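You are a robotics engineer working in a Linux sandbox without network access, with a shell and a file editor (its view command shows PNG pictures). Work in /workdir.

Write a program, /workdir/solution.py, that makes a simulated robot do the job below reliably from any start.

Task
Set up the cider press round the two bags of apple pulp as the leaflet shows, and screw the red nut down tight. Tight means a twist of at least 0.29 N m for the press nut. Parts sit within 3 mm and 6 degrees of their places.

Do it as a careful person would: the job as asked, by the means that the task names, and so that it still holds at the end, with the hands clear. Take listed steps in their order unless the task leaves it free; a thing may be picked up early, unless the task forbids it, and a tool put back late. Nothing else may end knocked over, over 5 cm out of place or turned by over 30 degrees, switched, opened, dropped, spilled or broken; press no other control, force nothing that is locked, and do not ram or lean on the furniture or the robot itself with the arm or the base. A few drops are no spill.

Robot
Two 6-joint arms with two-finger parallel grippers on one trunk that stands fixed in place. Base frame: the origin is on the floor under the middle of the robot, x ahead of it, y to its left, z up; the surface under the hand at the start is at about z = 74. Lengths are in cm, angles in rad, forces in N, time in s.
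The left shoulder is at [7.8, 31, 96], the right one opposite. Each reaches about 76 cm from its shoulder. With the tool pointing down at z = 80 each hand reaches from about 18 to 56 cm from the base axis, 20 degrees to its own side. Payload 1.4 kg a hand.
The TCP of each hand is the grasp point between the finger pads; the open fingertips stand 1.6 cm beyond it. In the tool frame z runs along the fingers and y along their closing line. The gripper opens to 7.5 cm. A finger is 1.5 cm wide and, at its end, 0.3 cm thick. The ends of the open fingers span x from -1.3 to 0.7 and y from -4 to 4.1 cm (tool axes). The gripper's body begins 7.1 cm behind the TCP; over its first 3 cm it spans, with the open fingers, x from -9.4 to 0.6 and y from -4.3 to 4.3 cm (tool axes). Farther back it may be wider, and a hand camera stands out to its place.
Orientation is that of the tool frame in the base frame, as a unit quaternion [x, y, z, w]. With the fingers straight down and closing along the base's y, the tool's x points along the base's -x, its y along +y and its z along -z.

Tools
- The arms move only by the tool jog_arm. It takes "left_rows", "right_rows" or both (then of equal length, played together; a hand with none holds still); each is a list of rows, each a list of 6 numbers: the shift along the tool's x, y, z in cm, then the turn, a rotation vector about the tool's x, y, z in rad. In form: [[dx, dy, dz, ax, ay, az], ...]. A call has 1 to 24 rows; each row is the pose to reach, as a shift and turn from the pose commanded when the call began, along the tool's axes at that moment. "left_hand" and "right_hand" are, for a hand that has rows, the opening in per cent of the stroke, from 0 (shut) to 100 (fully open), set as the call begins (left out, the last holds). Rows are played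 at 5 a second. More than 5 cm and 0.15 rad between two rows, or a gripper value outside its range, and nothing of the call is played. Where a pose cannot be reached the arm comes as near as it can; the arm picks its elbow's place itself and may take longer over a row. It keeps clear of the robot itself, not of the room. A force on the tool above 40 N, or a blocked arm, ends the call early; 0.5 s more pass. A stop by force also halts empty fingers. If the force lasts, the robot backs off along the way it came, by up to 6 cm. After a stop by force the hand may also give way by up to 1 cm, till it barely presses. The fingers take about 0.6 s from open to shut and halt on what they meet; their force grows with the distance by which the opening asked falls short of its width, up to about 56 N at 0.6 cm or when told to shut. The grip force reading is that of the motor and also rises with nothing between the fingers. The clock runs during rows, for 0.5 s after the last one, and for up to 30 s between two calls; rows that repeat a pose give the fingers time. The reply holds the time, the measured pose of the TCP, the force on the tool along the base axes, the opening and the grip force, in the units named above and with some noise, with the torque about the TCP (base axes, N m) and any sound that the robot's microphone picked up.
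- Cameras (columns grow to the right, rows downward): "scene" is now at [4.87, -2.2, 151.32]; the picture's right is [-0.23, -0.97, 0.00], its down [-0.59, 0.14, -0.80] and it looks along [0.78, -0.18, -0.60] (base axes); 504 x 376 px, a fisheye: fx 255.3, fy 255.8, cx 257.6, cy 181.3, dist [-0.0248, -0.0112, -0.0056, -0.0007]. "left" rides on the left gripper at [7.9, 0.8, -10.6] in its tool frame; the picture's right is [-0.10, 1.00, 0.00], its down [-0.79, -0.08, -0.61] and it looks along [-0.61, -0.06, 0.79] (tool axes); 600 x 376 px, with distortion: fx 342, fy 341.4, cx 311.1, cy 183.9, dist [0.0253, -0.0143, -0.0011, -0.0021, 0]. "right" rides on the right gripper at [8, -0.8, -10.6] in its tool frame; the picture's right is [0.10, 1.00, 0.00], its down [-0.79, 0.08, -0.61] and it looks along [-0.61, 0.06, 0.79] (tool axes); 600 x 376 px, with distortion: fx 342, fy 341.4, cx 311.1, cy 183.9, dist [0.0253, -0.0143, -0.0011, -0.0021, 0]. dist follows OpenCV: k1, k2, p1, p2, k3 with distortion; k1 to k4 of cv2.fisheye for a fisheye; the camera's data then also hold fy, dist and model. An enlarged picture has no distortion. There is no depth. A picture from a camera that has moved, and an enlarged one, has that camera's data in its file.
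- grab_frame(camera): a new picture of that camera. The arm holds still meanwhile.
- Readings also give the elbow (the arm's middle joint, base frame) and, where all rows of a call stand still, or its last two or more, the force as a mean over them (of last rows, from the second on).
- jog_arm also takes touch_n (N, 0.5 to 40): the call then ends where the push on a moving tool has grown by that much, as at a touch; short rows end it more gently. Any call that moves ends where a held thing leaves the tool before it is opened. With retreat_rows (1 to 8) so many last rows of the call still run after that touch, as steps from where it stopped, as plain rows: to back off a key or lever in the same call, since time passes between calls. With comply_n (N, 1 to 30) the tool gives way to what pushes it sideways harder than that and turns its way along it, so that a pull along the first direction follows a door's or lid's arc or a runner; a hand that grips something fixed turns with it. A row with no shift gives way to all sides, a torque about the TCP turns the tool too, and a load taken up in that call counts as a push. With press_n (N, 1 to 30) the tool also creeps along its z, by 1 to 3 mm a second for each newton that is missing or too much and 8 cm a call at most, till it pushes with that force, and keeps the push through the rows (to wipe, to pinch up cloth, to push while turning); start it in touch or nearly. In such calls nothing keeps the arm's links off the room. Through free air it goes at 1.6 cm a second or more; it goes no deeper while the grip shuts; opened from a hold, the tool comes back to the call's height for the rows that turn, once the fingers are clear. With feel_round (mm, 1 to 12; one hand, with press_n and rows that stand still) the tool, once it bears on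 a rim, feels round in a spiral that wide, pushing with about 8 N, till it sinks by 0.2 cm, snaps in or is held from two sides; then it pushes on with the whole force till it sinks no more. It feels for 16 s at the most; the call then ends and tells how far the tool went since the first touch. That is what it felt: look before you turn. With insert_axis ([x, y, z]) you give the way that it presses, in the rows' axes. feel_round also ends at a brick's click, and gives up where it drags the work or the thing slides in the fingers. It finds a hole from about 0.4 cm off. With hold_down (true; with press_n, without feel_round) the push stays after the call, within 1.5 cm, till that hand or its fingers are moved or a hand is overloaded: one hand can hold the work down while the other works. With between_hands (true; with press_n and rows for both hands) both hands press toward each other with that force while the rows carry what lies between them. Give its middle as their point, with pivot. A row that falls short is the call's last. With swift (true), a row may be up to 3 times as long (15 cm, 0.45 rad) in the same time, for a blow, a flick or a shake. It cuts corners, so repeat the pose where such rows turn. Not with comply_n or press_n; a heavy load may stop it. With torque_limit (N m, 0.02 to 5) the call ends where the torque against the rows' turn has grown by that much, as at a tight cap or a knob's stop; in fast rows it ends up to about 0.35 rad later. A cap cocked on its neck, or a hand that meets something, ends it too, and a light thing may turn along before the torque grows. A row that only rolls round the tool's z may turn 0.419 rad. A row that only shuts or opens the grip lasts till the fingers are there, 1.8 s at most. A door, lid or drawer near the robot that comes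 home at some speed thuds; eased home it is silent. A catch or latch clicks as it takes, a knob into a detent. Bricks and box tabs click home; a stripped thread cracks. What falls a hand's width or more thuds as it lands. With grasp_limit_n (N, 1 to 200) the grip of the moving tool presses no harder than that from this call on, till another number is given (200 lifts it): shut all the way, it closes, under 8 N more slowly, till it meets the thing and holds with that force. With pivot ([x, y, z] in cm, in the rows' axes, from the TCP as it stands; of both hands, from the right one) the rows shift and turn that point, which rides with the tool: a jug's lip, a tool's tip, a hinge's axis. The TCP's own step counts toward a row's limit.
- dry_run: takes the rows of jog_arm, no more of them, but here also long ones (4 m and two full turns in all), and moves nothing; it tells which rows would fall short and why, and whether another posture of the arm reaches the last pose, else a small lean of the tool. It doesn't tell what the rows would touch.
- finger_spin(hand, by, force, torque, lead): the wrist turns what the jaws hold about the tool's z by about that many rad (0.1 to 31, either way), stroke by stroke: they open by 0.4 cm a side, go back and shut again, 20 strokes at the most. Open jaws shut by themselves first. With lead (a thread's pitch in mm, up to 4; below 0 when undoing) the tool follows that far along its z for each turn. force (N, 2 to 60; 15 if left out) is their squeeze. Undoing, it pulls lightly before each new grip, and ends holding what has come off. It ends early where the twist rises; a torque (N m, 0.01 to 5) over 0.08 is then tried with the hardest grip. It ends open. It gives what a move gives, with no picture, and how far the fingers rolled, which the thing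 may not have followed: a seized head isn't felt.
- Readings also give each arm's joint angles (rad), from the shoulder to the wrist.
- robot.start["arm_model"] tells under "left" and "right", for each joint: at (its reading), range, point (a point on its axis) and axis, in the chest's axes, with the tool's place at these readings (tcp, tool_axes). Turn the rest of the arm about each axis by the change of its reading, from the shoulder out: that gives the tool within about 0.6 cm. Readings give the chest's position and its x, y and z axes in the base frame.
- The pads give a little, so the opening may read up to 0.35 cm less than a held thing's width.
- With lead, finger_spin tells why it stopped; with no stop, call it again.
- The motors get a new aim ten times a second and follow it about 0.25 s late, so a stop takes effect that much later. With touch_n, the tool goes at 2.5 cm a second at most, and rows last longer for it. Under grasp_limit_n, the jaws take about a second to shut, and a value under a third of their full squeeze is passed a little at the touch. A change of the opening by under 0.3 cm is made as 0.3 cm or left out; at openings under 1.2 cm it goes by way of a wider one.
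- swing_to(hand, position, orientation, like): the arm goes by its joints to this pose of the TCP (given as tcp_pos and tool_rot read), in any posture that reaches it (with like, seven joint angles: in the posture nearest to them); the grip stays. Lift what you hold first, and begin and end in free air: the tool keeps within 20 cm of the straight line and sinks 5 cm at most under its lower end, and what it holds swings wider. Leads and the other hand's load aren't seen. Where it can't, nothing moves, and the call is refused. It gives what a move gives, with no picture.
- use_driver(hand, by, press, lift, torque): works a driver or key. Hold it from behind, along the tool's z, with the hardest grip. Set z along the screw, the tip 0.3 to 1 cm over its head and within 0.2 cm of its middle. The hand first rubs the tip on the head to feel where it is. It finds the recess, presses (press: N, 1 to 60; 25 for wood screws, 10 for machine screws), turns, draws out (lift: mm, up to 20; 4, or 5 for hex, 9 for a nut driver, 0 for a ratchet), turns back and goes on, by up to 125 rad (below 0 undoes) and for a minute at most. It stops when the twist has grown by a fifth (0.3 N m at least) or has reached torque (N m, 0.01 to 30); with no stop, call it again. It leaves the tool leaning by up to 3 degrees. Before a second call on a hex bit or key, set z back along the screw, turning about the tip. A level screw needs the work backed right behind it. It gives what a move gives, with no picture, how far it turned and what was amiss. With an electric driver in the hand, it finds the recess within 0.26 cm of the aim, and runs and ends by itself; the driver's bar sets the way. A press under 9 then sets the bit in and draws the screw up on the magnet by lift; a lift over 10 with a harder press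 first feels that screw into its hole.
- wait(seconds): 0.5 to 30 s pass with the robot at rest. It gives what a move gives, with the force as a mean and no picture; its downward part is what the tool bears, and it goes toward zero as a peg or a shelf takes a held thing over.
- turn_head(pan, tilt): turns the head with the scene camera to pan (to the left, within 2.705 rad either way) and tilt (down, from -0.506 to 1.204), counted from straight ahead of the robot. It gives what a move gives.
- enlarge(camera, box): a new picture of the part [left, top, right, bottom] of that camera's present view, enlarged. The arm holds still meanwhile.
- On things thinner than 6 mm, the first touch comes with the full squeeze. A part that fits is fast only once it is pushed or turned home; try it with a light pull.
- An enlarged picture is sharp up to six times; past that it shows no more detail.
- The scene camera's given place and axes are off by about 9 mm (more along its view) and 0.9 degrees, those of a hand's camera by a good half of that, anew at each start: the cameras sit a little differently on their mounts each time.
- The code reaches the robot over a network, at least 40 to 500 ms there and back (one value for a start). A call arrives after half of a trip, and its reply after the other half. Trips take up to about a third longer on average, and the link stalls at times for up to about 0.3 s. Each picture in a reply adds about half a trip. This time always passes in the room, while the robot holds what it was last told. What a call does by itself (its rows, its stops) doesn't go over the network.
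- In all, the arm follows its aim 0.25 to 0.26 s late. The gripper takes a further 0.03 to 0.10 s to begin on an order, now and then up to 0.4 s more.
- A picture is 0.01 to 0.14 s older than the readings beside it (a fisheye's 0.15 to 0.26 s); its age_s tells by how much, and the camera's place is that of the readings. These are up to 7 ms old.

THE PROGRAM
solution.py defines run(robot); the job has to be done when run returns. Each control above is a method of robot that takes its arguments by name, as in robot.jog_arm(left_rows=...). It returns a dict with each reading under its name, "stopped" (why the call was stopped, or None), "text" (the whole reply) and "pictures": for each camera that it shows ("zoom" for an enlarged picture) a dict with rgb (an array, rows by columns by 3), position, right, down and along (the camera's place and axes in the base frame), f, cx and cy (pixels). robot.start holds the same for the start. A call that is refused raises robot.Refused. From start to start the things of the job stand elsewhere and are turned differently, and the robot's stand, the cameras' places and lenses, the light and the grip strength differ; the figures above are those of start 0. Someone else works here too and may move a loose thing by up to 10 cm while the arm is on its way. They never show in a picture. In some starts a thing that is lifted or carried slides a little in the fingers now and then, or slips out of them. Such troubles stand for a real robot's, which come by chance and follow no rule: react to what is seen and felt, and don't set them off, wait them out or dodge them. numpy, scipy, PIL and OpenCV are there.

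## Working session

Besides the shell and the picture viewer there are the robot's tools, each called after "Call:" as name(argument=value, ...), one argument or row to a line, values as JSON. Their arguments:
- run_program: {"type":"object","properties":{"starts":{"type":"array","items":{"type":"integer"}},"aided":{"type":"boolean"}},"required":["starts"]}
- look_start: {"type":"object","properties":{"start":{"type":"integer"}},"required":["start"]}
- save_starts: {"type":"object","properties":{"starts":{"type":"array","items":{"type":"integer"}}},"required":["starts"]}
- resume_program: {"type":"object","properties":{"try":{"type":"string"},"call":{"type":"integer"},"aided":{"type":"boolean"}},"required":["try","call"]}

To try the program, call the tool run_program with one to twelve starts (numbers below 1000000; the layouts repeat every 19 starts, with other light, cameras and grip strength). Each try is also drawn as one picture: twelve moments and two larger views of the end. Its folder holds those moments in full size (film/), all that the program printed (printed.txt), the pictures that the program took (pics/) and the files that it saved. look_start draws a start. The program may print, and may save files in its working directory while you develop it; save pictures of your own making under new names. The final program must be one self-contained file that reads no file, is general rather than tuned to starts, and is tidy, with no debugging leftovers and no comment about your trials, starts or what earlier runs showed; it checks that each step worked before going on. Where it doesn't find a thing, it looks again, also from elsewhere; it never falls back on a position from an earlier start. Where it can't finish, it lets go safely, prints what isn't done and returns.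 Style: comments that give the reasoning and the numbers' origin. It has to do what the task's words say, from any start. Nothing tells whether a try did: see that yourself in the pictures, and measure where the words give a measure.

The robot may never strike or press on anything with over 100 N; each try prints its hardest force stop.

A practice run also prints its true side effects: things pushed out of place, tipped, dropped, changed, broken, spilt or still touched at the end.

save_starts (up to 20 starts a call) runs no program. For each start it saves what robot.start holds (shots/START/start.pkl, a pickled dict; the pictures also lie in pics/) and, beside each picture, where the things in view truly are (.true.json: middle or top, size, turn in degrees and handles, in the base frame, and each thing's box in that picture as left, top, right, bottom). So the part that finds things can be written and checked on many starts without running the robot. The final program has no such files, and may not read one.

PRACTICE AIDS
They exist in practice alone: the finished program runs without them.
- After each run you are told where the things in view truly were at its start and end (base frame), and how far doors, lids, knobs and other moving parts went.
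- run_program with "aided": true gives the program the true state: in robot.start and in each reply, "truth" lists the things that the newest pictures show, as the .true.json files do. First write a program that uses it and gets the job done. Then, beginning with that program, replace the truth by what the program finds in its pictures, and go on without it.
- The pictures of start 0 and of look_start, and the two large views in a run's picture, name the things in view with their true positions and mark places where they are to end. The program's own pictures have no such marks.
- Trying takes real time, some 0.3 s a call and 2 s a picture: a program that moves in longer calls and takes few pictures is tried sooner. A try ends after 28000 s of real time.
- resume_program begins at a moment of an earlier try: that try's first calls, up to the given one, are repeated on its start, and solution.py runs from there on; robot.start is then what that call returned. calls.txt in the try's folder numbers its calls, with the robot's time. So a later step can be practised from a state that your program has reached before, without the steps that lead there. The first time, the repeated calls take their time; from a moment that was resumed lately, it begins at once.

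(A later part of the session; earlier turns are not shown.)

```bash
cd /workdir && cat src/d_survey.py
```

```text
# --------------------------------------------------------------------------
# Finding the things on the table
# --------------------------------------------------------------------------

def fisheye_box(picture, low, high):
    """The box in a fisheye picture whose enlargement shows these tangents of the viewing angles."""
    ab = np.dstack(np.meshgrid(*np.linspace(low, high, 5).T))
    r = np.maximum(np.linalg.norm(ab, axis=-1, keepdims=True), 1e-9)
    bent = np.arctan(r) * np.polyval(np.r_[picture["dist"][::-1], 1], np.arctan(r) ** 2)
    uv = ab * bent / r * [picture["f"], picture["fy"]] + [picture["cx"], picture["cy"]]
    box = [uv[:, 0, 0].max(), uv[0, :, 1].max(), uv[:, -1, 0].min(), uv[-1, :, 1].min()]
    return np.clip(np.rint(box), 0, picture["rgb"].shape[1::-1] * 2).astype(int).tolist()


def stitch(tiles, low, high, f=1120.0):
    """One picture from several enlargements; they share their axes, so each is only scaled and shifted."""
    size = tuple(np.rint(f * np.subtract(high, low)).astype(int))
    centre = -f * np.array(low)
    total = np.zeros(size[::-1] + (4,), np.float32)
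    for tile in tiles:
        scale = f / tile["f"]
        M = np.c_[scale * np.eye(2), centre - scale * np.array([tile["cx"], tile["cy"]])]
        # Weights that fade towards each tile's border leave no seams.
        fade = np.outer(*(np.minimum(np.arange(n) + 1, n - np.arange(n)) for n in tile["rgb"].shape[:2]))
        weight = cv2.warpAffine(fade.astype(np.float32), M, size)[..., None] + 1e-6
        rgb = cv2.warpAffine(tile["rgb"], M, size, flags=cv2.INTER_CUBIC, borderMode=cv2.BORDER_REPLICATE)
        total += weight * np.dstack([rgb, np.ones_like(weight)])
    rgb = np.rint(total[..., :3] / total[..., 3:]).astype(np.uint8)
    return dict(tiles[0], rgb=rgb, f=f, fy=f, cx=centre[0], cy=centre[1])


SURE = 0.65     # a quality that chance fits to clutter or to the leaflet's drawings don't reach
WORK_AREA = np.array([[16.0, -62.0], [86.0, 62.0]])     # as much of the table as the arms can reach


def scan(view, kind, rest, period, area, level, most):
    """Slides a part's outline over the table in every turn; returns the poses that fit best."""
    step, cells = 0.32, 44                      # patches of 14 cm: the part looks alike all over one
    patches = np.ceil((area[1] - area[0]) / (step * cells)).astype(int)
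    offsets = (np.indices((cells, cells)).reshape(2, -1).T - (cells - 1) / 2) * step
    camera, colour = view.camera.world, view.colours[kind.colour]
    moved = (offsets @ camera[:2, :3]).astype(np.float32)
    # Turns lie so close that no point of the outline is more than about 0.3 cm off.
    width = np.linalg.norm(apply(rest, kind.points)[:, :2], axis=1).max()
    yaws = np.arange(0, rad(period), max(0.6 / width, rad(7.2)))
    best, best_yaw = np.zeros((2,) + tuple(patches * cells))
    node = Node(np.eye(4), kind=kind)
    for i, j in np.ndindex(*patches):
        middle = area[0] + (np.array([i, j]) * cells + (cells - 1) / 2) * step
        tops = view.project(np.c_[middle + offsets, np.full(len(offsets), level + rest[2, 3])])
        likely = np.flatnonzero(view.inside(tops) & (colour[view.pixel(tops)] | kind.hollow))
        if not len(likely):
            continue
        scores = np.zeros((len(yaws), cells * cells))
        for yaw, score in zip(yaws, scores):
            node.T = flat(*middle, level, yaw) @ rest
            outline = Outline(view, node, [node], clip=False)
            order = np.random.default_rng(0).permutation(len(outline.index))[:80]
            points = apply(inv(camera), outline.points[order]).astype(np.float32)
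            slack = np.float32(0.22 * view.f[0] / max(points[:, 2].mean(), 5))
            alive, excused = likely, crowded(outline, slack)[order]
            for first, last in ((0, 7), (7, 20), (20, 80)):     # most places are given up early
                normals = outline.normals[order[first:last]].astype(np.float32)
                p = points[first:last] + moved[alive, None]
                uv = view.in_picture(p)
                near = 1 / (1 + (view.edge_distance(uv, normals) / slack) ** 2)
                if first:
                    near *= plain(view, uv, normals, slack, colour, excused[first:last])
                score[alive] += near.sum(1)
                alive = alive[score[alive] > 0.27 * last]
            score /= len(order)
        patch = np.s_[i * cells:(i + 1) * cells, j * cells:(j + 1) * cells]
        best[patch] = scores.max(0).reshape(cells, cells)
        best_yaw[patch] = yaws[scores.argmax(0)].reshape(cells, cells)
    peaks = np.argwhere((best == cv2.dilate(best, np.ones((5, 5)))) & (best > 0.25))
    peaks = peaks[np.argsort(-best[tuple(peaks.T)])][:most]
    return [flat(*(area[0] + peak * step), level, best_yaw[tuple(peak)]) @ rest for peak in peaks]


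def crowded(outline, slack):
    """Which samples have another edge of their own part close inside them."""
    inner = outline.uv - 2.2 * slack * outline.normals
    offsets = outline.uv[None] - inner[:, None]
    beside = np.abs(dot(offsets, outline.normals[:, None])) < 1.5 * slack
    alike = np.abs(outline.normals @ outline.normals.T) > 0.9
    return (beside & alike & (np.linalg.norm(offsets, axis=-1) < 3 * slack)).any(1)


def plain(view, uv, normals, slack, colour, excused):
    """Just inside a true outline lies the part's colour, and no second edge; in clutter, edges are everywhere."""
    inner = uv - 2.2 * slack * normals
    clear = np.clip(view.edge_distance(inner, normals) / (1.5 * slack), 0.85 * excused, 1)
    return (0.3 + 0.7 * colour[view.pixel(inner)]) * (0.2 + 0.8 * clear)


def quality(outline, claimed=None):
    """How well a part explains the picture, from 0 to 1; edges claimed by other parts don't count."""
    view, normals = outline.view, outline.normals
    colour = view.colours[outline.body.kind.colour]
    weights = outline.found() * plain(view, outline.uv, normals, 2.2, colour, crowded(outline, 2.2))
    if claimed is not None:
        weights *= claimed.ravel()[view.pixel(outline.uv)] == 0
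    # Shares are taken in the best and the worst direction, so that long parallel edges alone don't pass.
    # The few extra samples in the divisor count against a part of which little shows.
    worst, best = np.sort(np.linalg.eigvals(np.linalg.solve(
        normals.T @ normals + 3 * np.eye(2), normals.T @ (normals * weights[:, None]))).real)
    return 0.7 * worst + 0.3 * best


def claim(outline, claimed):
    for uv, normal in zip(*(a[outline.found()] for a in (outline.uv, outline.normals))):
        ends = np.rint(uv + np.outer([-2.5, 2.5], normal[::-1] * [1, -1])).astype(int)
        cv2.line(claimed, ends[0], ends[1], 1, 3)


def overlap(a, b):
    """How deep two parts reach into each other."""
    T = inv(a.world) @ b.world
    if np.linalg.norm(T[:3, 3]) > a.shape.reach + b.shape.reach:
        return 0.0
    # Points drawn in by a fifth also tell when two outlines coincide.
    return -min(one.shape.distance(apply(X, other.kind.points * scale)).min()
                for one, other, X in ((a, b, T), (b, a, inv(T)))
                for scale in ((1,) if other.kind.hollow else (1, 0.8, 0.3)))


def settle(view, node, others, prior):
    """Fits a part to a view, with the others in the way; returns its outline."""
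    mean = node.T
    search([Outline(view, node, others + [node])], node, prior, tries=300)
    outline = Outline(view, node, others + [node])
    refine([outline], {node: prior}, {node: mean}, (2.0, 1.5, 1.0))
    return outline


def best_turn(view, node, others, prior):
    """A narrow part looks much alike over a range of turns: tries several, and keeps the closest fit."""
    fits, start = [], node.T
    for turn in rad([0, -12, 12, -25, 25, -40, 40]):
        node.T = pose(rot(turn * EZ) @ start[:3, :3], start[:3, 3])
        outline = settle(view, node, others, prior)
        if len(outline.index):
            offset, weight = outline.match(1.0)
            fits.append((((weight > 0) / (1 + (offset / 0.7) ** 2) - 0.45).sum(), node.T))
    node.T = max(fits, key=lambda fit: fit[0])[1] if fits else start
    return Outline(view, node, others + [node])


class Finder:
    """Looks in a view for the parts that aren't among the known bodies; fallen: also lying or leaning ones."""

    def __init__(self, view, known, fallen):
        self.view, self.known, self.fallen = view, list(known), fallen
        self.claimed = np.zeros(view.size[::-1], np.uint8)
        for body in known:
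            claim(Outline(view, body, known), self.claimed)
        self.trials = []
        for kind in KINDS:
            for rest, period in kind.rests[:None if fallen else 1] * (self.missing(kind) > 0):
                for T in scan(view, kind, rest, period, WORK_AREA, TRAY, 24 + 3 * self.missing(kind)):
                    node = Node(T, kind=kind)
                    node.quality = quality(settle(view, node, known, self.prior(node)), self.claimed)
                    if kind is STAVE and 0.25 < node.quality < 0.7:
                        node.quality = quality(best_turn(view, node, known, self.prior(node)), self.claimed)
                    if node.quality > 0.2 and all(overlap(node, body) < 0.3 for body in known):
                        self.trials.append(node)

    def missing(self, kind):
        return kind.count - sum(body.kind is kind for body in self.known)

    def prior(self, node):
        lean = 8 if self.fallen else 0
        return spread((0.3, 0.3, 1.0 if self.fallen else 0.0), (lean, lean, 6), node.T)

    def accept(self, least, fence=None):
        """Takes the trials that are good enough, the best first, unless they lie behind the fence."""
        view, found = self.view, []
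        trials = [node for node in self.trials
                  if fence is None or fence.shape.distance(node.T[None, :3, 3])[0] > 0]
        while trials and max(node.quality for node in trials) > least:
            best = max(trials, key=lambda node: node.quality)
            found.append(best)
            self.known.append(best)
            claim(Outline(view, best, self.known), self.claimed)
            trials = [node for node in trials if self.missing(node.kind) and overlap(node, best) < 0.3]
            for node in trials:     # those near it are judged anew, as it may hide some of them
                if gap(node.T, best.T)[0] < 12:
                    outline = Outline(view, node, self.known + [node])
                    refine([outline], {node: self.prior(node)}, windows=(1.5, 1.0))
                    node.quality = quality(outline, self.claimed)
        self.trials = trials
        for node in found:
            if node.kind is STAVE:
                best_turn(view, node, [body for body in self.known if body is not node], self.prior(node))
            # It may stand on a tray or beside one, and so lie nearer or farther along the line of sight.
            sight = node.T[:3, :3].T @ unit(node.T[:3, 3] - view.camera.world[:3, 3])
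            lean = 5 if self.fallen else 0.3
            node.doubt = np.c_[spread((0.15, 0.15, 0.05), (lean, lean, 4), node.T), 0.4 * np.r_[sight, 0, 0, 0]]
        return found


def face_pan(view, pan, others):
    """The ten slots look alike, so only the tab and the spout tell which way the pan faces."""
    start, counts = pan.T, []
    for T in ring(36):
        pan.T = start @ T
        outline = Outline(view, pan, list(others) + [pan])
        counts.append((outline.found() & (np.abs(PAN.shape.edges[outline.index, 1]) > 11.4)).sum())
    counts[0] += 3      # a draw leaves it as it was
    pan.T = start @ ring(36)[np.argmax(counts)]


def find_pan(view, pan, others, level_camera):
    """Moves the pan, with what is in it, to the largest red patch; tells whether its outline fits there."""
    red = view.colours["red"].reshape(view.size[::-1]).astype(np.uint8)
    count, labels, stats, _ = cv2.connectedComponentsWithStats(cv2.morphologyEx(red, cv2.MORPH_CLOSE, np.ones((15, 15))))
    if count < 2:
        return False
    uv = np.argwhere(labels == 1 + stats[1:, cv2.CC_STAT_AREA].argmax())[::7, ::-1]
    ground = view.on_level(uv.astype(float), TABLE + 4.5)[:, :2]
    middle = (ground.min(0) + ground.max(0)) / 2
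    poses = scan(view, PAN, np.eye(4), 36, middle + [[-7], [7]], TABLE, 1)
    if not poses:
        return False
    pan.T = poses[0]
    bodies = list(others) + [pan]
    # With the camera not yet levelled, the pan seems tilted, and nearer or farther than it is.
    sight = pan.T[:3, :3].T @ unit(pan.T[:3, 3] - view.camera.world[:3, 3])
    loose = np.c_[spread((0.3, 0.3, 0), (1, 1, 3)), 1.5 * np.r_[sight, 0, 0, 0]]
    prior = loose if level_camera else spread((0.3, 0.3, 0), (0, 0, 3))
    fits = []
    for turn in rad([0, -12, 12]):
        pan.T = poses[0] @ flat(yaw=turn)
        for scale in (1, 0.3):
            search([Outline(view, pan, bodies)], pan, scale * prior)
        outline = Outline(view, pan, bodies)
        refine([outline], {pan: prior})
        fits.append((agreement([outline])[0], pan.T))
    pan.T = max(fits, key=lambda fit: fit[0])[1]
    face_pan(view, pan, others)
    outline = Outline(view, pan, bodies)
    refine([outline], {pan: prior})
    if agreement([outline])[0] < 0.55:
        return False
    if level_camera:
        eye = view.camera.T[:3, 3]
        upright = pose(rot(np.cross(pan.T[:3, 2], EZ)))
        C = shift(*eye) @ upright @ shift(*-eye)
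        C = shift(z=TABLE - (C @ pan.T)[2, 3]) @ C
        view.camera.T, pan.T = C @ view.camera.T, C @ pan.T
    return True


def find_fence(view, pan, things):
    """The foot of what stands behind the work, the leaflet above all, as a row of posts.

    It is whatever isn't wood and hangs together with the picture's upper edge.
    """
    other = (~view.colours["wood"]).reshape(view.size[::-1]).astype(np.uint8)
    other = cv2.morphologyEx(other, cv2.MORPH_CLOSE, np.ones((5, 5)))
    other[int(view.project(pan.T[None, :3, 3])[0, 1]):] = 0      # what is nearer than the pan doesn't count
    for thing in [pan] + things:    # the parts and the tray round them are no part of it
        for uv in view.project(apply(thing.world, thing.kind.points[::5])):
            cv2.circle(other, np.rint(uv).astype(int), 45, 0, -1)
    labels = cv2.connectedComponents(cv2.morphologyEx(other, cv2.MORPH_OPEN, np.ones((13, 13))))[1]
    uv = np.argwhere(np.isin(labels, labels[0]) & (labels > 0))[::3, ::-1]
    feet, fence = view.on_level(uv.astype(float), TABLE), Shape()
    for y in np.arange(-75, 30, 3.0):
        x = feet[np.abs(feet[:, 1] - y) < 1.5, 0].min(initial=95)
        fence.box((x, y - 1.5, TABLE), (x + 40, y + 1.5, TABLE + 8), edges=None)
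        fence.box((x + 1.5, y - 1.5, TABLE), (x + 40, y + 1.5, TABLE + 27), edges=None)    # it leans back
    return Node(np.eye(4), shape=fence.finish(200))


def table_edge(view, pan, farthest):
    """The x of the table's front edge: the first line nearer than `farthest` that crosses the lane between the trays."""
    xs, ys = np.arange(farthest, farthest - 9, -0.1), pan.T[1, 3] + np.arange(-10, 10, 0.2)
    uv = view.project(np.stack(np.broadcast_arrays(xs[:, None], ys, TABLE), -1))
    lines = (view.edge_distance(uv, np.array([0.0, 1.0])) < 2.5).mean(1) > 0.7
    return xs[lines.argmax()] if lines.any() else farthest - 2


class Ground:
    """Where the table or a tray is bare, within an area that is known to be table."""

    CELL = 0.5

    def __init__(self, view, bodies, area):
        self.low = area[0]
        self.cells = np.dstack(np.meshgrid(*(np.arange(a, b, self.CELL) for a, b in area.T), indexing="ij"))
        wood = cv2.medianBlur(view.colours["table"].reshape(view.size[::-1]).astype(np.uint8), 7).ravel() > 0
        # A tray's floor is plain; its rim and its holders show edges.
        smooth = cv2.dilate(view.ridge.astype(np.uint8), np.ones((7, 7))).ravel() == 0
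        self.bare = {}
        for level, mask in ((TRAY, smooth & ~view.colours["wood"]), (TABLE, wood)):
            points = self.points(level)
            uv = view.project(points)
            seen = view.inside(uv) & (view.first_hit(points - view.camera.world[:3, 3], bodies)[1] < 0)
            self.bare[level] = seen & mask[view.pixel(uv)]

    def points(self, level):
        return np.dstack([self.cells, np.full(self.cells.shape[:2], level)]).reshape(-1, 3)

    def spots(self, thing):
        """The poses in which a thing would stand on bare ground with 0.6 cm to spare."""
        rest, period = thing.kind.rests[0]
        foot = apply(rest, thing.kind.points)[:, :2]
        foot = np.r_[foot[ConvexHull(foot).vertices], foot[::5] * 0.6, foot[::9]]
        xy = self.cells[::2, ::2].reshape(-1, 2)
        # The ground that it covers now is bare too once it is lifted, unless it stands in a holder.
        own = thing.shape.distance(apply(inv(thing.world), self.points(TRAY + 1))) < 0.9
        own &= thing.parent is None and not thing.kind.sunk
        found = []
        for level, bare in self.bare.items():
            bare = (bare | (own & (level == TRAY))).reshape(self.cells.shape[:2])
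            room = cv2.distanceTransform(np.pad(bare, 1).astype(np.uint8), cv2.DIST_L2, 5) * self.CELL
            for yaw in rad(np.arange(0, period, 15)):
                index = np.rint((xy[:, None] + foot @ rot(yaw * EZ)[:2, :2].T - self.low) / self.CELL).astype(int) + 1
                index = index.clip(0, np.array(room.shape) - 1)
                fits = xy[room[index[..., 0], index[..., 1]].min(1) > 0.6 + self.CELL / 2]
                found.append(pose(rot(yaw * EZ), np.c_[fits, np.full(len(fits), level)]) @ rest)
        return np.concatenate(found)
```

```bash
cd /workdir && cat src/e_arm.py
```

```text
# --------------------------------------------------------------------------
# The arms. Link lengths and joint ranges are those of robot.start["arm_model"];
# the gripper's form is fitted to pictures of it.
# --------------------------------------------------------------------------

LINKS = np.array([26.4, 25.22, 7.4])        # upper arm, forearm, wrist
ELBOW_BEND = 0.2403                         # the elbow's reading with the arm straight
WRIST_POINT = np.array([-4.4, 0, -16.62])   # where the last two axes meet, in the tool's frame
DOWN = np.diag([-1.0, 1.0, -1.0])
# The elbow stays bent: in a straighter arm the force reckoned from the motors runs wild.
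RANGES = np.array([[-2.58, 3.02], [-1.536, 2.059], [0.58, 3.054], [-1.536, 1.536], [0.035, 3.107], [-2.059, 2.059]])
STROKE = 7.5

# A finger's sections from the tip back: z, the far and the near x, the inner face's y at both, the outer y
FINGER = np.array([[1.59, -0.44, 0.61, 0.0, 0.0, 0.267], [0.4, -1.54, 0.61, 0.0, 0.0, 0.479],
                   [-1.1, -2.91, 0.61, 0.084, 0.03, 0.745], [-2.6, -4.25, 0.61, 0.174, 0.047, 1.35],
                   [-4.1, -6.45, 0.61, 0.44, 0.13, 2.01], [-5.3, -9.3, 0.78, 0.2, 0.22, 2.29]])


def finger_shape(side):
    s = Shape(0.15)
    z, far, near, inner_far, inner_near, outer = FINGER.T
    rings = np.transpose([[far, side * inner_far, z], [near, side * inner_near, z],
                          [near, side * outer, z], [far, side * outer, z]], (2, 0, 1))
    for a, b in zip(rings, rings[1:]):
        s.hull([a, b])
        back, flank = unit(np.cross(EY, b[0] - a[0])), unit(np.cross(EX, b[2] - a[2]))
        s.line(a[0], b[0], -side * EY, back * np.sign(back[2]))
        s.line(a[1], b[1], -side * EY, EX, crease=False)
        s.line(a[2], b[2], flank * np.sign(side * flank[1]), EX, crease=False)
    s.line(*rings[0, :2], -side * EY, EZ)
    s.line(*rings[0, 1:3], EX, EZ)
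    return s.hull(list(itertools.product((-9.4, 0.7), (0.2 * side, 2.4 * side), (-5.3, -7.1)))).finish(13)


def finger_balls():
    """Balls (x, y, z, radius) that fill a finger."""
    balls = []
    for z in np.r_[1.45:-2.7:-0.55, -3.2:-6.5:-1.0]:
        _, far, near, inner, _, outer = (np.interp(-z, -FINGER[:, 0], column) for column in FINGER.T)
        r = (outer - inner) / 2
        xs = np.linspace(far + 0.6 * r, near - 0.8 * r, int((near - far) / max(0.55, 1.3 * r)) + 2)
        balls += [(x, inner + r, z, r + 0.05 * (1.45 - z)) for x in xs]     # more margin away from the tip
    return np.array(balls)


FINGER_SHAPES = {side: finger_shape(side) for side in (1, -1)}
PALM_SHAPE = Shape().box((-9.4, -4.3, -8.7), (0.7, 4.3, -6.2), edges=None).finish(14)
# What else of the hand may hide things from the scene camera: the motor, the camera's stalk, and the camera
WRIST_SHAPE = Shape().box((-8.5, -3.6, -21), (-0.5, 3.6, -8.7), edges=None).box((-1, -2, -13), (7, 2, -11.4), edges=None) \
    .box((6.2, -2.8, -14.7), (11.6, 2.8, -9.3), edges=None).finish(24)
FINGER_BALLS = finger_balls()
CAMERA_BALL = (8.9, 0, -12.0, 2.9)
# Palm, motor, camera stalk and camera, each with about 0.5 cm of margin
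BODY_BALLS = np.array([(x, y, -7.5, 1.9) for x in np.linspace(-8.4, -0.4, 6) for y in np.linspace(-3.2, 3.2, 5)]
                      + [(-4.4, 0, z, 3.5) for z in (-10.5, -13)] + [(-8.4, y, -9.7, 1.9) for y in (-2.5, 0, 2.5)]
                      + [(x, y, -12.2, 1.1) for x in np.arange(-0.5, 7, 1.2) for y in (-1, 1)] + [CAMERA_BALL])


def gripper_balls(width):
    finger = FINGER_BALLS + [0, width / 2, 0, 0]
    return np.vstack([finger, finger * [1, -1, 1, 1], BODY_BALLS])


def shoulder(side):
    return np.array([6.0, 30.0 * side, 96.0])


def arm_points(side, q):
    """The elbow, the forearm's end and the wrist point."""
    slopes = np.cumsum(q[..., 1:4] + [0, -ELBOW_BEND, ELBOW_BEND], axis=-1)[..., None]
    points = 2 * EX + np.cumsum(LINKS[:, None] * (np.sin(slopes) * EX + np.cos(slopes) * EZ), axis=-2)
    return apply(pose(rot(-side * q[..., :1] * EZ), shoulder(side)), points)


def forward(side, q):
    """The tool's pose for joint angles (the six real ones of the seven that are read)."""
    R = rot(-side * q[..., :1] * EZ) @ rot((q[..., 1:4].sum(-1, keepdims=True) - np.pi) * EY) \
        @ rot(side * (q[..., 4:5] - np.pi / 2) * EX) @ DOWN @ rot(-side * q[..., 5:] * EZ)
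    return pose(R, arm_points(side, q)[..., 2, :] - R @ WRIST_POINT)


def inverse(side, T):
    """Joint angles for a tool pose; out of reach, the elbow comes out straight, and so out of range."""
    wrist = T[..., :3, 3] + T[..., :3, :3] @ WRIST_POINT - shoulder(side)
    azimuth = np.arctan2(wrist[..., 1], wrist[..., 0])
    R = rot(-azimuth[..., None] * EZ) @ T[..., :3, :3]
    slope = np.arctan2(R[..., 0, 2], R[..., 2, 2]) % (2 * np.pi)
    ahead = np.sin(slope)[..., None] * R[..., 2, :] - np.cos(slope)[..., None] * R[..., 0, :]
    r = np.hypot(wrist[..., 0], wrist[..., 1]) - 2 - LINKS[2] * np.sin(slope)
    z = wrist[..., 2] - LINKS[2] * np.cos(slope)
    upper, fore = LINKS[:2]
    bend = np.arccos(((r * r + z * z - upper ** 2 - fore ** 2) / (2 * upper * fore)).clip(-1, 1))
    lift = np.arctan2(r, z) - np.arctan2(fore * np.sin(bend), upper + fore * np.cos(bend))
    return np.stack([-side * azimuth, lift, bend + ELBOW_BEND, slope - lift - bend - ELBOW_BEND,
                     np.pi / 2 + side * np.arcsin(R[..., 1, 2].clip(-1, 1)),
                     -side * np.arctan2(ahead[..., 1], -ahead[..., 0])], -1)


def slack(side, q):
    """How far (rad) the nearest joint is from the end of its range, or the hand from the robot's keep-clear zone.

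    That zone is fitted to the answers of dry_run, to about 1 cm; 15 cm count as 1 rad.
    """
    balls = np.array([(-0.4, 3.1, 0.3, 2.3), (-0.4, -3.1, 0.3, 2.3), (-3.7, 0, -6.7, 7.7), (8.6, 0.9 * side, -12.1, 2.3)])
    x, y, z = np.moveaxis(apply(forward(side, q), balls[:, :3]), -1, 0)
    plate = np.linalg.norm(np.maximum([x - 15.8, np.abs(y) - 41.8, z - 85.2], 0), axis=0)
    column = np.linalg.norm([x - 6.6, np.abs(y) - 30.4, np.maximum(z - 97.3, 0)], axis=0) - 4.8
    free = (np.minimum(plate, column) - balls[:, 3]).min(-1)
    return np.minimum(np.minimum(q - RANGES[:, 0], RANGES[:, 1] - q).min(-1), (free - 0.7) / 15)


def tool_pose(p, yaw=0.0, pitch=0.0, roll=0.0):
    """The fingers down, then rolled sideways, pitched forward and turned left (degrees)."""
    return shift(*p) @ turned(0, 0, yaw) @ turned(0, -pitch, 0) @ turned(roll, 0, 0) @ pose(DOWN)


class Trouble(Exception):
    """A step didn't go as it should."""


class Errors:
    """How the true tool differs from the one that is read; a Kalman filter learns it from pictures.

    The state: an offset for each joint, its sag for each cm of lever, the arm's pose
    in the scene camera's world, and a small rest that holds only near where it was seen.
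    """

    SIGMAS = np.r_[0.02, 0.025, 0.03, 0.05, 0.05, 0.05, 0, 4e-4, 6e-4, 2e-3, 2e-3, 2e-3,
                   0.9, 0.9, 0.6, 0.006, 0.006, 0.016, 0.12, 0.12, 0.12, 0.004, 0.004, 0.004]
    MIDDLE = shift(40, 0, TABLE)

    def __init__(self, side):
        self.side, self.state, self.covariance = side, np.zeros(24), np.diag(self.SIGMAS ** 2)

    def offsets(self, q, state):
        nudged = q[..., None, :] + 1e-3 * np.r_[np.zeros((1, 6)), np.eye(6)]
        heights = forward(self.side, nudged)[..., 2, :] @ [-3, 0, -9, 1]    # of the gripper's middle
        return state[..., :6] + state[..., 6:12] * (heights[..., 1:] - heights[..., :1]) / 1e-3

    def base(self, state):
        return self.MIDDLE @ from_row(state[..., 12:18]) @ inv(self.MIDDLE)

    def true_pose(self, q, state=None):
        state = self.state if state is None else state
        return self.base(state) @ forward(self.side, q + self.offsets(q, state)) @ from_row(state[..., 18:])

    def joints_for(self, T):
        """The readings at which the tool truly is at T."""
        q = inverse(self.side, inv(self.base(self.state)) @ T @ inv(from_row(self.state[18:])))
        return q - self.offsets(q, self.state)

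    def fade(self, distance, angle):
        keep = np.r_[np.ones(18), np.full(6, np.exp(-distance / 20 - angle / 0.8))]
        self.state = self.state * keep
        self.covariance = self.covariance * np.outer(keep, keep) + np.diag((1 - keep ** 2) * self.SIGMAS ** 2)

    def prior(self, q):
        """The covariance of the tool's pose, and how that pose follows the state."""
        J = to_row(inv(self.true_pose(q)) @ self.true_pose(q, self.state + 1e-5 * np.eye(24))).T / 1e-5
        return J @ self.covariance @ J.T + np.diag(np.r_[np.full(3, 0.03), np.full(3, 0.0015)] ** 2), J

    def learn(self, q, T, covariance):
        """Takes in a fit of the tool's pose that was made under this filter's prior."""
        before, J = self.prior(q)
        gain = self.covariance @ J.T @ np.linalg.inv(before)
        self.covariance = self.covariance - gain @ (before - covariance) @ gain.T
        expected, start = self.true_pose(q), self.state
        wanted = J @ gain @ to_row(inv(expected) @ T)
        self.state = start + gain @ to_row(inv(expected) @ T)
        # A large first step isn't quite linear; the rest of it is made up.
        self.state += gain @ (wanted - to_row(inv(expected) @ self.true_pose(q)))


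class Arm:
    """One arm: where its hand truly is, and moves to true poses."""

    def __init__(self, robot, name):
        self.robot, self.name, self.side = robot, name, 1 if name == "left" else -1
        self.errors, self.hand, self.held = Errors(self.side), Node(np.eye(4)), None
        self.fingers = [Node(np.eye(4), self.hand, FINGER_SHAPES[side]) for side in (1, -1)]
        self.parts = self.fingers + [Node(np.eye(4), self.hand, PALM_SHAPE)]
        self.read = None
        self.take_in(robot.start)
        self.mount = inv(self.read) @ camera_pose(robot.start["pictures"][name])    # as it is said to be
        self.camera = Node(self.mount, self.hand)
        self.aim = self.read            # the pose last commanded, from which rows count
        self.adrift = True              # whether that pose is only guessed, as at the start and after a stop
        self.trim = np.zeros(6)         # what the command is ahead by, against friction and load
        self.rest = self.errors.joints_for(tool_pose((22, 47 * self.side, 100), yaw=45 * self.side))

    def take_in(self, reply):
        def reading(key):
            return np.array(reply[f"{self.name}_{key}"], float)

        read = pose(Rotation.from_quat(reading("tool_rot")).as_matrix(), reading("tcp_pos"))
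        if self.read is not None:
            self.errors.fade(*gap(self.read, read))
        self.read, self.q, self.reply = read, inverse(self.side, read), reply
        self.width, self.force, self.moment = float(reading("gripper_width")), reading("force"), reading("moment")
        self.hand.T = self.errors.true_pose(self.q)
        for finger, side in zip(self.fingers, (1, -1)):
            finger.T = shift(y=side * self.width / 2)

    def bulk(self):
        """The wrist and the links as bodies, roughly."""
        joints = np.vstack([shoulder(self.side), apply(self.errors.base(self.errors.state), arm_points(self.side, self.q))])
        bodies = [Node(self.hand.T, shape=WRIST_SHAPE)]
        for a, b in zip(joints, joints[1:]):
            z, length = unit(b - a), np.linalg.norm(b - a)
            x = unit(np.cross(z, [0.1, 1, 0]))
            bodies.append(Node(pose(np.c_[x, np.cross(z, x), z], a),
                               shape=Shape().cylinder(4.5, -3, length + 3, rims=()).finish(length + 6)))
        return bodies

    def leeway(self, T):
        return slack(self.side, self.errors.joints_for(T))

    def command(self, q):
        T = forward(self.side, q)
        return pose(rot(self.trim[3:]) @ T[..., :3, :3], T[..., :3, 3] + self.trim[:3])

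    def jog(self, poses, opening=None, **options):
        """Plays commanded poses as rows. A stop is Trouble, unless the options ask for stops."""
        if opening is not None:
            options[f"{self.name}_hand"] = float(np.clip(100 * opening / STROKE, 0, 100))
        rows = to_row(inv(self.aim) @ np.array(poses))
        self.take_in(self.robot.jog_arm(**{f"{self.name}_rows": rows.tolist()}, **options))
        stopped = self.reply["stopped"]
        if "out of reach" in self.reply["text"]:
            self.aim, self.adrift = self.read, True
            raise Trouble(f"the {self.name} arm fell short")
        self.aim, self.adrift = (self.read, True) if stopped else (poses[-1], self.adrift)
        if stopped and not {"touch_n", "torque_limit", "press_n"} & set(options):
            raise Trouble(f"the {self.name} arm was stopped: {stopped}")

    def follow(self, path, speed=3.0, opening=None, **options):
        """Goes through joint angles at up to `speed` cm a row, easing in and out so that the arm doesn't swing."""
        corners = np.vstack([inverse(self.side, self.untrimmed_aim()), path])
        along = np.linspace(0, len(corners) - 1, 24 * len(corners))
        dense = np.column_stack([np.interp(along, np.arange(len(corners)), joint) for joint in corners.T])
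        T = forward(self.side, dense)
        distance, angle = gap(T[:-1], T[1:])
        effort = np.r_[0, np.cumsum(np.maximum(distance / speed, angle / min(0.11, 0.06 * speed)) + 1e-9)]
        marks = np.linspace(0, effort[-1], int(effort[-1] / 17) + 2)
        for first, last in zip(marks, marks[1:]):
            count = int(last - first + min(5, 1.5 + 1.5 * np.sqrt((last - first) * speed)))
            pace = np.minimum(np.minimum(np.arange(count) + 0.5, count - np.arange(count) - 0.5), 4)
            at = first + (last - first) * np.cumsum(pace) / pace.sum()
            rows = self.command(np.column_stack([np.interp(at, effort, joint) for joint in dense.T]))
            self.jog(rows, opening, **options)
            opening = None
            if self.reply["stopped"]:
                break

    def swing_home(self):
        """Of all moves, only this one names its pose outright; so it makes the commanded pose known again."""
        home = forward(self.side, self.rest)
        self.take_in(self.robot.swing_to(hand=self.name, position=home[:3, 3].tolist(),
                                         orientation=Rotation.from_matrix(home[:3, :3]).as_quat().tolist(),
                                         like=self.reply[f"{self.name}_joint angles"]))
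        self.aim, self.adrift, self.trim = home, False, np.zeros(6)

    def untrimmed_aim(self):
        return pose(rot(-self.trim[3:]) @ self.aim[:3, :3], self.aim[:3, 3] - self.trim[:3])

    def move(self, T, speed=0.8):
        """A straight move to a true pose."""
        distance, angle = gap(self.hand.T, T)
        count = int(distance / 1.5 + angle / 0.1) + 1
        path = self.errors.joints_for(between(self.hand.T, T, (np.arange(count) + 1) / count))
        if slack(self.side, path).min() < -0.02:
            raise Trouble(f"the {self.name} arm can't reach there")
        self.follow(path, speed)

    def miss(self, T, point):
        """What the hand lacks to T: the shift of a point of it and the turn, along the world's axes."""
        return np.r_[(T - self.hand.T)[:3] @ np.r_[point, 1], rot_vector(T[:3, :3] @ self.hand.T[:3, :3].T)]

    def settle(self, T, within=0.1, point=PAD, tries=5):
        """Trims the command until a point of the hand is where it would be at T; heights count half."""
        for _ in range(tries):
            miss = self.miss(T, point)
            askew = np.linalg.norm(miss[3:]) > 0.017
            if np.linalg.norm(miss[:3] * [1, 1, 0.5]) < within and not askew:
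                break
            self.trim += self.miss(T, np.zeros(3)) if askew else np.r_[miss[:3], 0, 0, 0]
            self.trim = self.trim.clip(-np.repeat([2.0, 0.08], 3), np.repeat([2.0, 0.08], 3))
            self.follow([self.errors.joints_for(T)], 0.4)

    def grip(self, opening, force=200):
        self.jog([self.aim], opening, grasp_limit_n=force)
```

```bash
cd /workdir && cat src/f_plan.py
```

```text
# --------------------------------------------------------------------------
# Planning: which hand takes a part how, and by which way it goes
# --------------------------------------------------------------------------

FAR = 3.0       # clearances beyond this are all as good
GAPE = 1.5      # by how much the fingers open wider than what they are to take
LET_GO = 0.7    # and than what they let go of, at the least
SKEW_GAPE = 0.03    # and wider for each degree that they stand askew
RANDOM = np.random.default_rng(0)   # one stream for all plans, so that a second try goes another way
# The plate on which the arms stand juts out over the table.
BASE_PLATE = Node(np.eye(4), shape=Shape().box((-20, -40, 70), (15, 40, 85), edges=None).finish(120))


def clearance(arm, T, width, bodies, load=None):
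    """For each tool pose, the least gap between the bodies and the arm with its load."""
    balls = gripper_balls(width)
    if load:
        points = apply(load.T, load.kind.points)
        balls = np.vstack([balls, np.c_[points, np.zeros(len(points))]])
    elbow, forearm, wrist = np.moveaxis(arm_points(arm.side, inverse(arm.side, T)), 1, 0)
    links = np.stack([wrist] + [forearm + k * (elbow - forearm) for k in (0, 0.15, 0.3, 0.5)], 1)
    points = np.concatenate([apply(T, balls[:, :3]), links], 1).reshape(-1, 3)
    radii = np.tile(np.r_[balls[:, 3], np.full(5, 4.5)], len(T))
    # Only the fingertips may come close to the table, as trays have rims and holders.
    gaps = points[:, 2] - radii - TABLE - np.where(radii > 0.45, 1.6, 0)
    for body in bodies:
        corners = apply(body.world, body.shape.corners)
        for group, radius in ((radii <= 1, 1), (radii > 1, 4.5)):
            near = in_box(points, corners.min(0) - FAR - radius, corners.max(0) + FAR + radius)
            near = near[group[near]]
            found = body.shape.distance(apply(inv(body.world), points[near]), FAR + radius)
            gaps[near] = np.minimum(gaps[near], found - radii[near])
    # The camera on its stalk can also meet the arm's own forearm.
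    camera = T[:, :3] @ np.r_[CAMERA_BALL[:3], 1]
    own = np.linalg.norm(links[:, 1:] - camera[:, None], axis=-1).min(1) - 7.5
    return np.minimum(np.minimum(gaps.reshape(len(T), -1).min(1), 3 * own), FAR)


def backed_off(T, distance):
    """The tool drawn back, half along its fingers and half upward."""
    return pose(T[..., :3, :3], T[..., :3, 3] + distance * unit(EZ - T[..., :3, 2]))


def raised(T, height):
    return shift(z=height) @ T


def stand_off(kind):
    """How far back the fingertips are well clear of a part that they are to take."""
    return 5.5 if kind in (BAG, STAVE) else 4.5


class Grips:
    """Ways in which one arm may hold a part: the tool's poses on it, the widths, and what each costs so far.

    skew: by how many degrees the fingers close askew on it.
    """

    def __init__(self, arm, T, widths, costs, skew=0):
        good = np.flatnonzero(np.isfinite(costs))
        good = good[np.argsort(costs[good])]
        self.arm, self.T, self.widths, self.costs, self.skew = arm, T[good], widths[good], costs[good], skew

    def plus(self, costs):
        return Grips(self.arm, self.T, self.widths, self.costs + costs, self.skew)

    def only(self, index):
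        return Grips(self.arm, self.T[index], self.widths[index], self.costs[index], self.skew)

    def few(self, count=14):
        """The cheapest of each attitude."""
        attitudes = np.rint(self.T[:, :3, 1:3].reshape(-1, 6) * 8) + 0.0
        return self.only(np.sort(np.unique(attitudes, axis=0, return_index=True)[1])[:count])

    @property
    def cost(self):
        return self.costs.min(initial=np.inf)


def all_grips(arm, kind, skew=0):
    """Fingers that close askew turn the part, or hold it by two edges; that serves where nothing else reaches."""
    if not skew:
        return Grips(arm, kind.grips, kind.widths, kind.costs)
    pads = kind.grips @ shift(*PAD)
    turns = rot(rad(skew) * np.r_[np.eye(3), -np.eye(3)])[:, None]
    T = pose(turns @ pads[:, :3, :3], pads[:, :3, 3]) @ shift(*-PAD)
    costs = np.where(dot(T[..., :3, 1], pads[:, :3, 1]) < 0.999, kind.costs, np.inf)
    return Grips(arm, T.reshape(-1, 4, 4), np.tile(kind.widths + SKEW_GAPE * skew, 6), costs.ravel(), skew)


def present_grip(arm):
    return Grips(arm, inv(arm.held.T)[None], np.array([arm.width]), np.zeros(1))


def strain(arm, ways):
    """The cost of ways (lists of tool poses) for the joints: they like room, and a tool that hangs down."""
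    room = arm.leeway(ways).min(1)
    lean = np.degrees(np.arccos(-ways[:, 0, 2, 2].clip(-1, 1)))
    # A grip never comes out quite as planned, so the limits are eased once the part is in the hand.
    cost = 6 * np.maximum(0.3 - room, 0) + 200 * np.maximum(0.05 - room, 0) + (lean / 45) ** 2
    return np.where(room > (0.0 if arm.held else 0.02), cost, np.inf)


def rate(arm, ways, widths, bodies, graze=0.0):
    """The cost of each way with the gaps that it leaves; infinite where it can't be gone."""
    cost = strain(arm, ways) if len(ways) else np.zeros(0)
    for width in np.unique(widths):
        chosen = np.flatnonzero(np.isfinite(cost) & (widths == width))
        if len(chosen):
            free = clearance(arm, ways[chosen].reshape(-1, 4, 4), width, bodies).reshape(len(chosen), -1).min(1)
            cost[chosen] += np.where(free + graze > (-0.3 if arm.held else -0.1),
                                     3 * np.maximum(0.8 - free, 0) + 30 * np.maximum(0.1 - graze - free, 0), np.inf)
    return cost


def pick_costs(grips, thing, bodies):
    """The cost of taking a thing where it lies, by each of the grips."""
    T = thing.world @ grips.T
    cost, down = np.full(len(T), np.inf), T[:, 2, 2] < -0.25
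    if down.any():
        ways = [backed_off(T[down], k * stand_off(thing.kind)) for k in (0, 0.25, 0.6, 1)] + [raised(T[down], 3)]
        cost[down] = rate(grips.arm, np.stack(ways, 1), np.minimum(grips.widths[down] + GAPE, STROKE), bodies)
    return cost


def way_to(place, T):
    """The tool's poses on the way into a place and out again; T is its pose in the place's frame."""
    way_in = [place.world @ shift(*offset) @ T for offset in place.way_in]
    seated = place.world @ shift(z=place.drop) @ T
    halves = [(a + b) / 2 for a, b in zip(way_in, way_in[1:] + [seated])]
    return np.stack([seated] + way_in + halves + [backed_off(seated, k * stand_off(place.kind)) for k in (0.4, 1)], -3)


def put_costs(grips, place, bodies):
    """The cost of setting a part into a place, for each of the turns that will do and each grip."""
    T = place.turns[:, None] @ grips.T
    down = (place.world @ T)[..., 2, 2] < -0.25
    costs = np.full(down.shape, np.inf)
    if down.any():
        # A round part has the same few poses over and over; each is rated once.
        widths = np.broadcast_to(grips.widths, down.shape)[down]
        _, first, same = np.unique(np.c_[T[down].reshape(-1, 16), widths].round(3) + 0.0, axis=0,
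                                   return_index=True, return_inverse=True)
        costs[down] = rate(grips.arm, way_to(place, T[down][first]), widths[first] + LET_GO, bodies,
                           place.graze)[same.ravel()]
    return costs


def resting_place(bench, thing, holds, onward=None):
    """A bare spot to which one of the holds can bring a thing, and from which an onward grip can take it.

    Returns the cost, that hold and the place. Spots are first ranked by the joints' strain alone, which is quick.
    """
    kind, bodies = thing.kind, bench.obstacles(thing)
    spots = bench.ground().spots(thing)
    spots = spots[RANDOM.permutation(len(spots))[:900]]
    holds, onward = [grips.few() for grips in holds], [grips.few() for grips in onward or []]
    turns = kind.alike[::1 + len(kind.alike) // 7]

    def rough(options):
        best = np.full(len(spots), np.inf)
        for grips in options:
            T = (turns[:, None] @ grips.T).reshape(-1, 4, 4)
            for grip, cost in zip(T, np.tile(grips.costs, len(turns))):
                if len(spots) and (spots[0] @ grip)[2, 2] < -0.25:
                    ways = np.stack([spots @ grip, raised(spots @ grip, 4)], 1)
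                    best = np.minimum(best, cost + strain(grips.arm, ways))
        return best

    # A spot hard by other things would leave no room for the hand.
    points = apply(spots, kind.points[::4])
    room = np.min([body.shape.distance(apply(inv(body.world), points.reshape(-1, 3)), 6.0) for body in bodies],
                  axis=0).reshape(points.shape[:2]).min(1)
    estimates = rough(holds) + (rough(onward) if onward else 0) + np.where(room > 1, 0.4 * (6 - room), np.inf)
    best = np.inf, None, None
    for count, k in enumerate(np.argsort(estimates)[:120]):
        if not np.isfinite(estimates[k]) or (count > 15 and best[0] < estimates[k] + 3):
            break
        place = Place(kind, spots[k], ((0, 0, 2.6), (0, 0, 0.9)))
        hold = min((grips.plus(put_costs(grips, place, bodies).min(0)) for grips in holds), key=lambda g: g.cost)
        cost = hold.cost + 0.4 * (6 - room[k])
        if onward and cost < best[0]:
            cost += min(grips.plus(pick_costs(grips, Node(spots[k] @ turn, kind=kind), bodies)).cost
                        for grips in onward for turn in turns)
        if cost < best[0]:
            best = cost, hold, place
    return best


def plan(bench, place, things):
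    """How to get one of the things into a place, or nearer to that: the thing, its grips, and where it goes."""
    bodies = bench.obstacles()
    held = [arm for arm in bench.arms if arm.held]
    onward = [grips.plus(put_costs(grips, place, bench.obstacles(*things[:len(things) == 1])).min(0))
              for grips in (all_grips(arm, place.kind) for arm in bench.arms)]
    if held:
        grips = present_grip(held[0])
        direct = [(held[0].held, grips.plus(put_costs(grips, place, bodies).min(0)))]
    else:
        direct = [(thing, grips.plus(pick_costs(grips, thing, bodies) + thing.stigma))
                  for thing in things for grips in onward]
    thing, grips = min(direct, key=lambda option: option[1].cost)
    best = grips.cost, thing, grips, place
    # If one hand can't do it in one go, or only barely, the part is set down on the way and taken anew.
    for skew in (0,) if held else (0, 15, 30, 45):
        if best[0] < (np.inf if held or skew else 10):
            break
        holds = {thing: [present_grip(held[0])] if held else
                 [grips.plus(pick_costs(grips, thing, bodies) + thing.stigma)
                  for grips in (all_grips(arm, place.kind, skew) for arm in bench.arms)] for thing in things}
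        for thing in sorted(holds, key=lambda thing: min(grips.cost for grips in holds[thing]))[:2]:
            if any(len(grips.T) for grips in holds[thing]):
                cost, grips, spot = resting_place(bench, thing, holds[thing], onward)
                if cost + 1 < best[0]:
                    best = cost + 1, thing, grips, spot
    if not np.isfinite(best[0]):
        raise Trouble(f"no hand can bring a {place.kind.name} to its place")
    return best[1:]


def way_up(arm, q, width, bodies):
    """Joint angles that lead straight up from these until the hand and its load are in the clear."""
    heights = np.arange(0, 12.1, 1.0)
    T = np.array([raised(arm.errors.true_pose(q), height) for height in heights])
    path, room = arm.errors.joints_for(T), clearance(arm, T, width, bodies, arm.held)
    barred = (room < min(room[0] - 0.1, 0.4)) | (arm.leeway(T) < min(slack(arm.side, q) - 0.01, 0.05))
    merit = np.where(np.cumsum(barred) > 0, -np.inf, np.minimum(room, 2.2) - 0.07 * heights)
    return np.r_[[q], path[1:merit.argmax() + 1]]


def find_path(arm, start, goal, width, bodies):
    """Joint angles that lead from start to goal: a tree grows from each, over random poses, until they meet."""
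    end_poses = arm.errors.true_pose(np.array([start, goal]))
    end_room = clearance(arm, end_poses, width, bodies, arm.held)
    least_slack = min(slack(arm.side, np.array([start, goal])).min() - 0.01, 0.05)

    def free(q):
        # Fast moves stray by a centimetre, hence the margin; less will do near the slow ends.
        T = arm.errors.true_pose(q)
        distance, angle = gap(T[:, None], end_poses)
        needed = (end_room - 0.15 + 0.15 * (distance + 8 * angle)).min(1).clip(max=margin)
        return (clearance(arm, T, width, bodies, arm.held) > needed) & (slack(arm.side, q) > least_slack)

    def length(a, b):
        return np.linalg.norm((a - b) * [40, 40, 30, 18, 18, 10], axis=-1)     # each joint's usual lever

    def passable(a, b):
        count = int(length(a, b) / 1.3) + 2
        q = a + np.outer(np.arange(1, count) / count, b - a)
        return free(q[(count - 2) % 6 // 2::6]).all() and free(q).all()

    def shortened(route):
        if len(route) < 3:
            return route
        last = next(k for k in range(len(route) - 1, 0, -1) if k == 1 or passable(route[0], route[k]))
        return route[:1] + shortened(route[last:])

    for margin, count in ((1.8, 80), (1.2, 250), (0.6, 500)):
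        if passable(start, goal):
            return np.array([goal])
        T = arm.errors.true_pose(start + np.outer(RANDOM.uniform(-0.3, 1.3, count).clip(0, 1), goal - start))
        wander = RANDOM.normal(size=(count, 6)) * [6, 6, 3, 0.2, 0.2, 0.3] * np.linspace(0.1, 2 / margin, count)[:, None]
        T = pose(rot(wander[:, 3:]) @ T[:, :3, :3], T[:, :3, 3] + wander[:, :3] + np.outer(RANDOM.uniform(0, 13, count), EZ))
        upward = np.array([raised(end, height) for height in (3, 6, 9, 12) for end in end_poses])
        nodes = arm.errors.joints_for(np.r_[upward, T])
        nodes = nodes[slack(arm.side, nodes) > 0.05]
        trees = [[start]], [[goal]]     # each holds the routes from its root
        for node in nodes[free(nodes)] if len(nodes) else []:
            joined = []
            for tree in trees:
                nearest = sorted(tree, key=lambda route: length(route[-1], node))[:2]
                route = next((route for route in nearest if passable(route[-1], node)), None)
                if route:
                    tree.append(route + [node])
                    joined.append(route)
            if len(joined) == 2:
                return np.array(shortened(joined[0] + [node] + joined[1][::-1])[1:])
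    raise Trouble(f"no free way for the {arm.name} arm")
```

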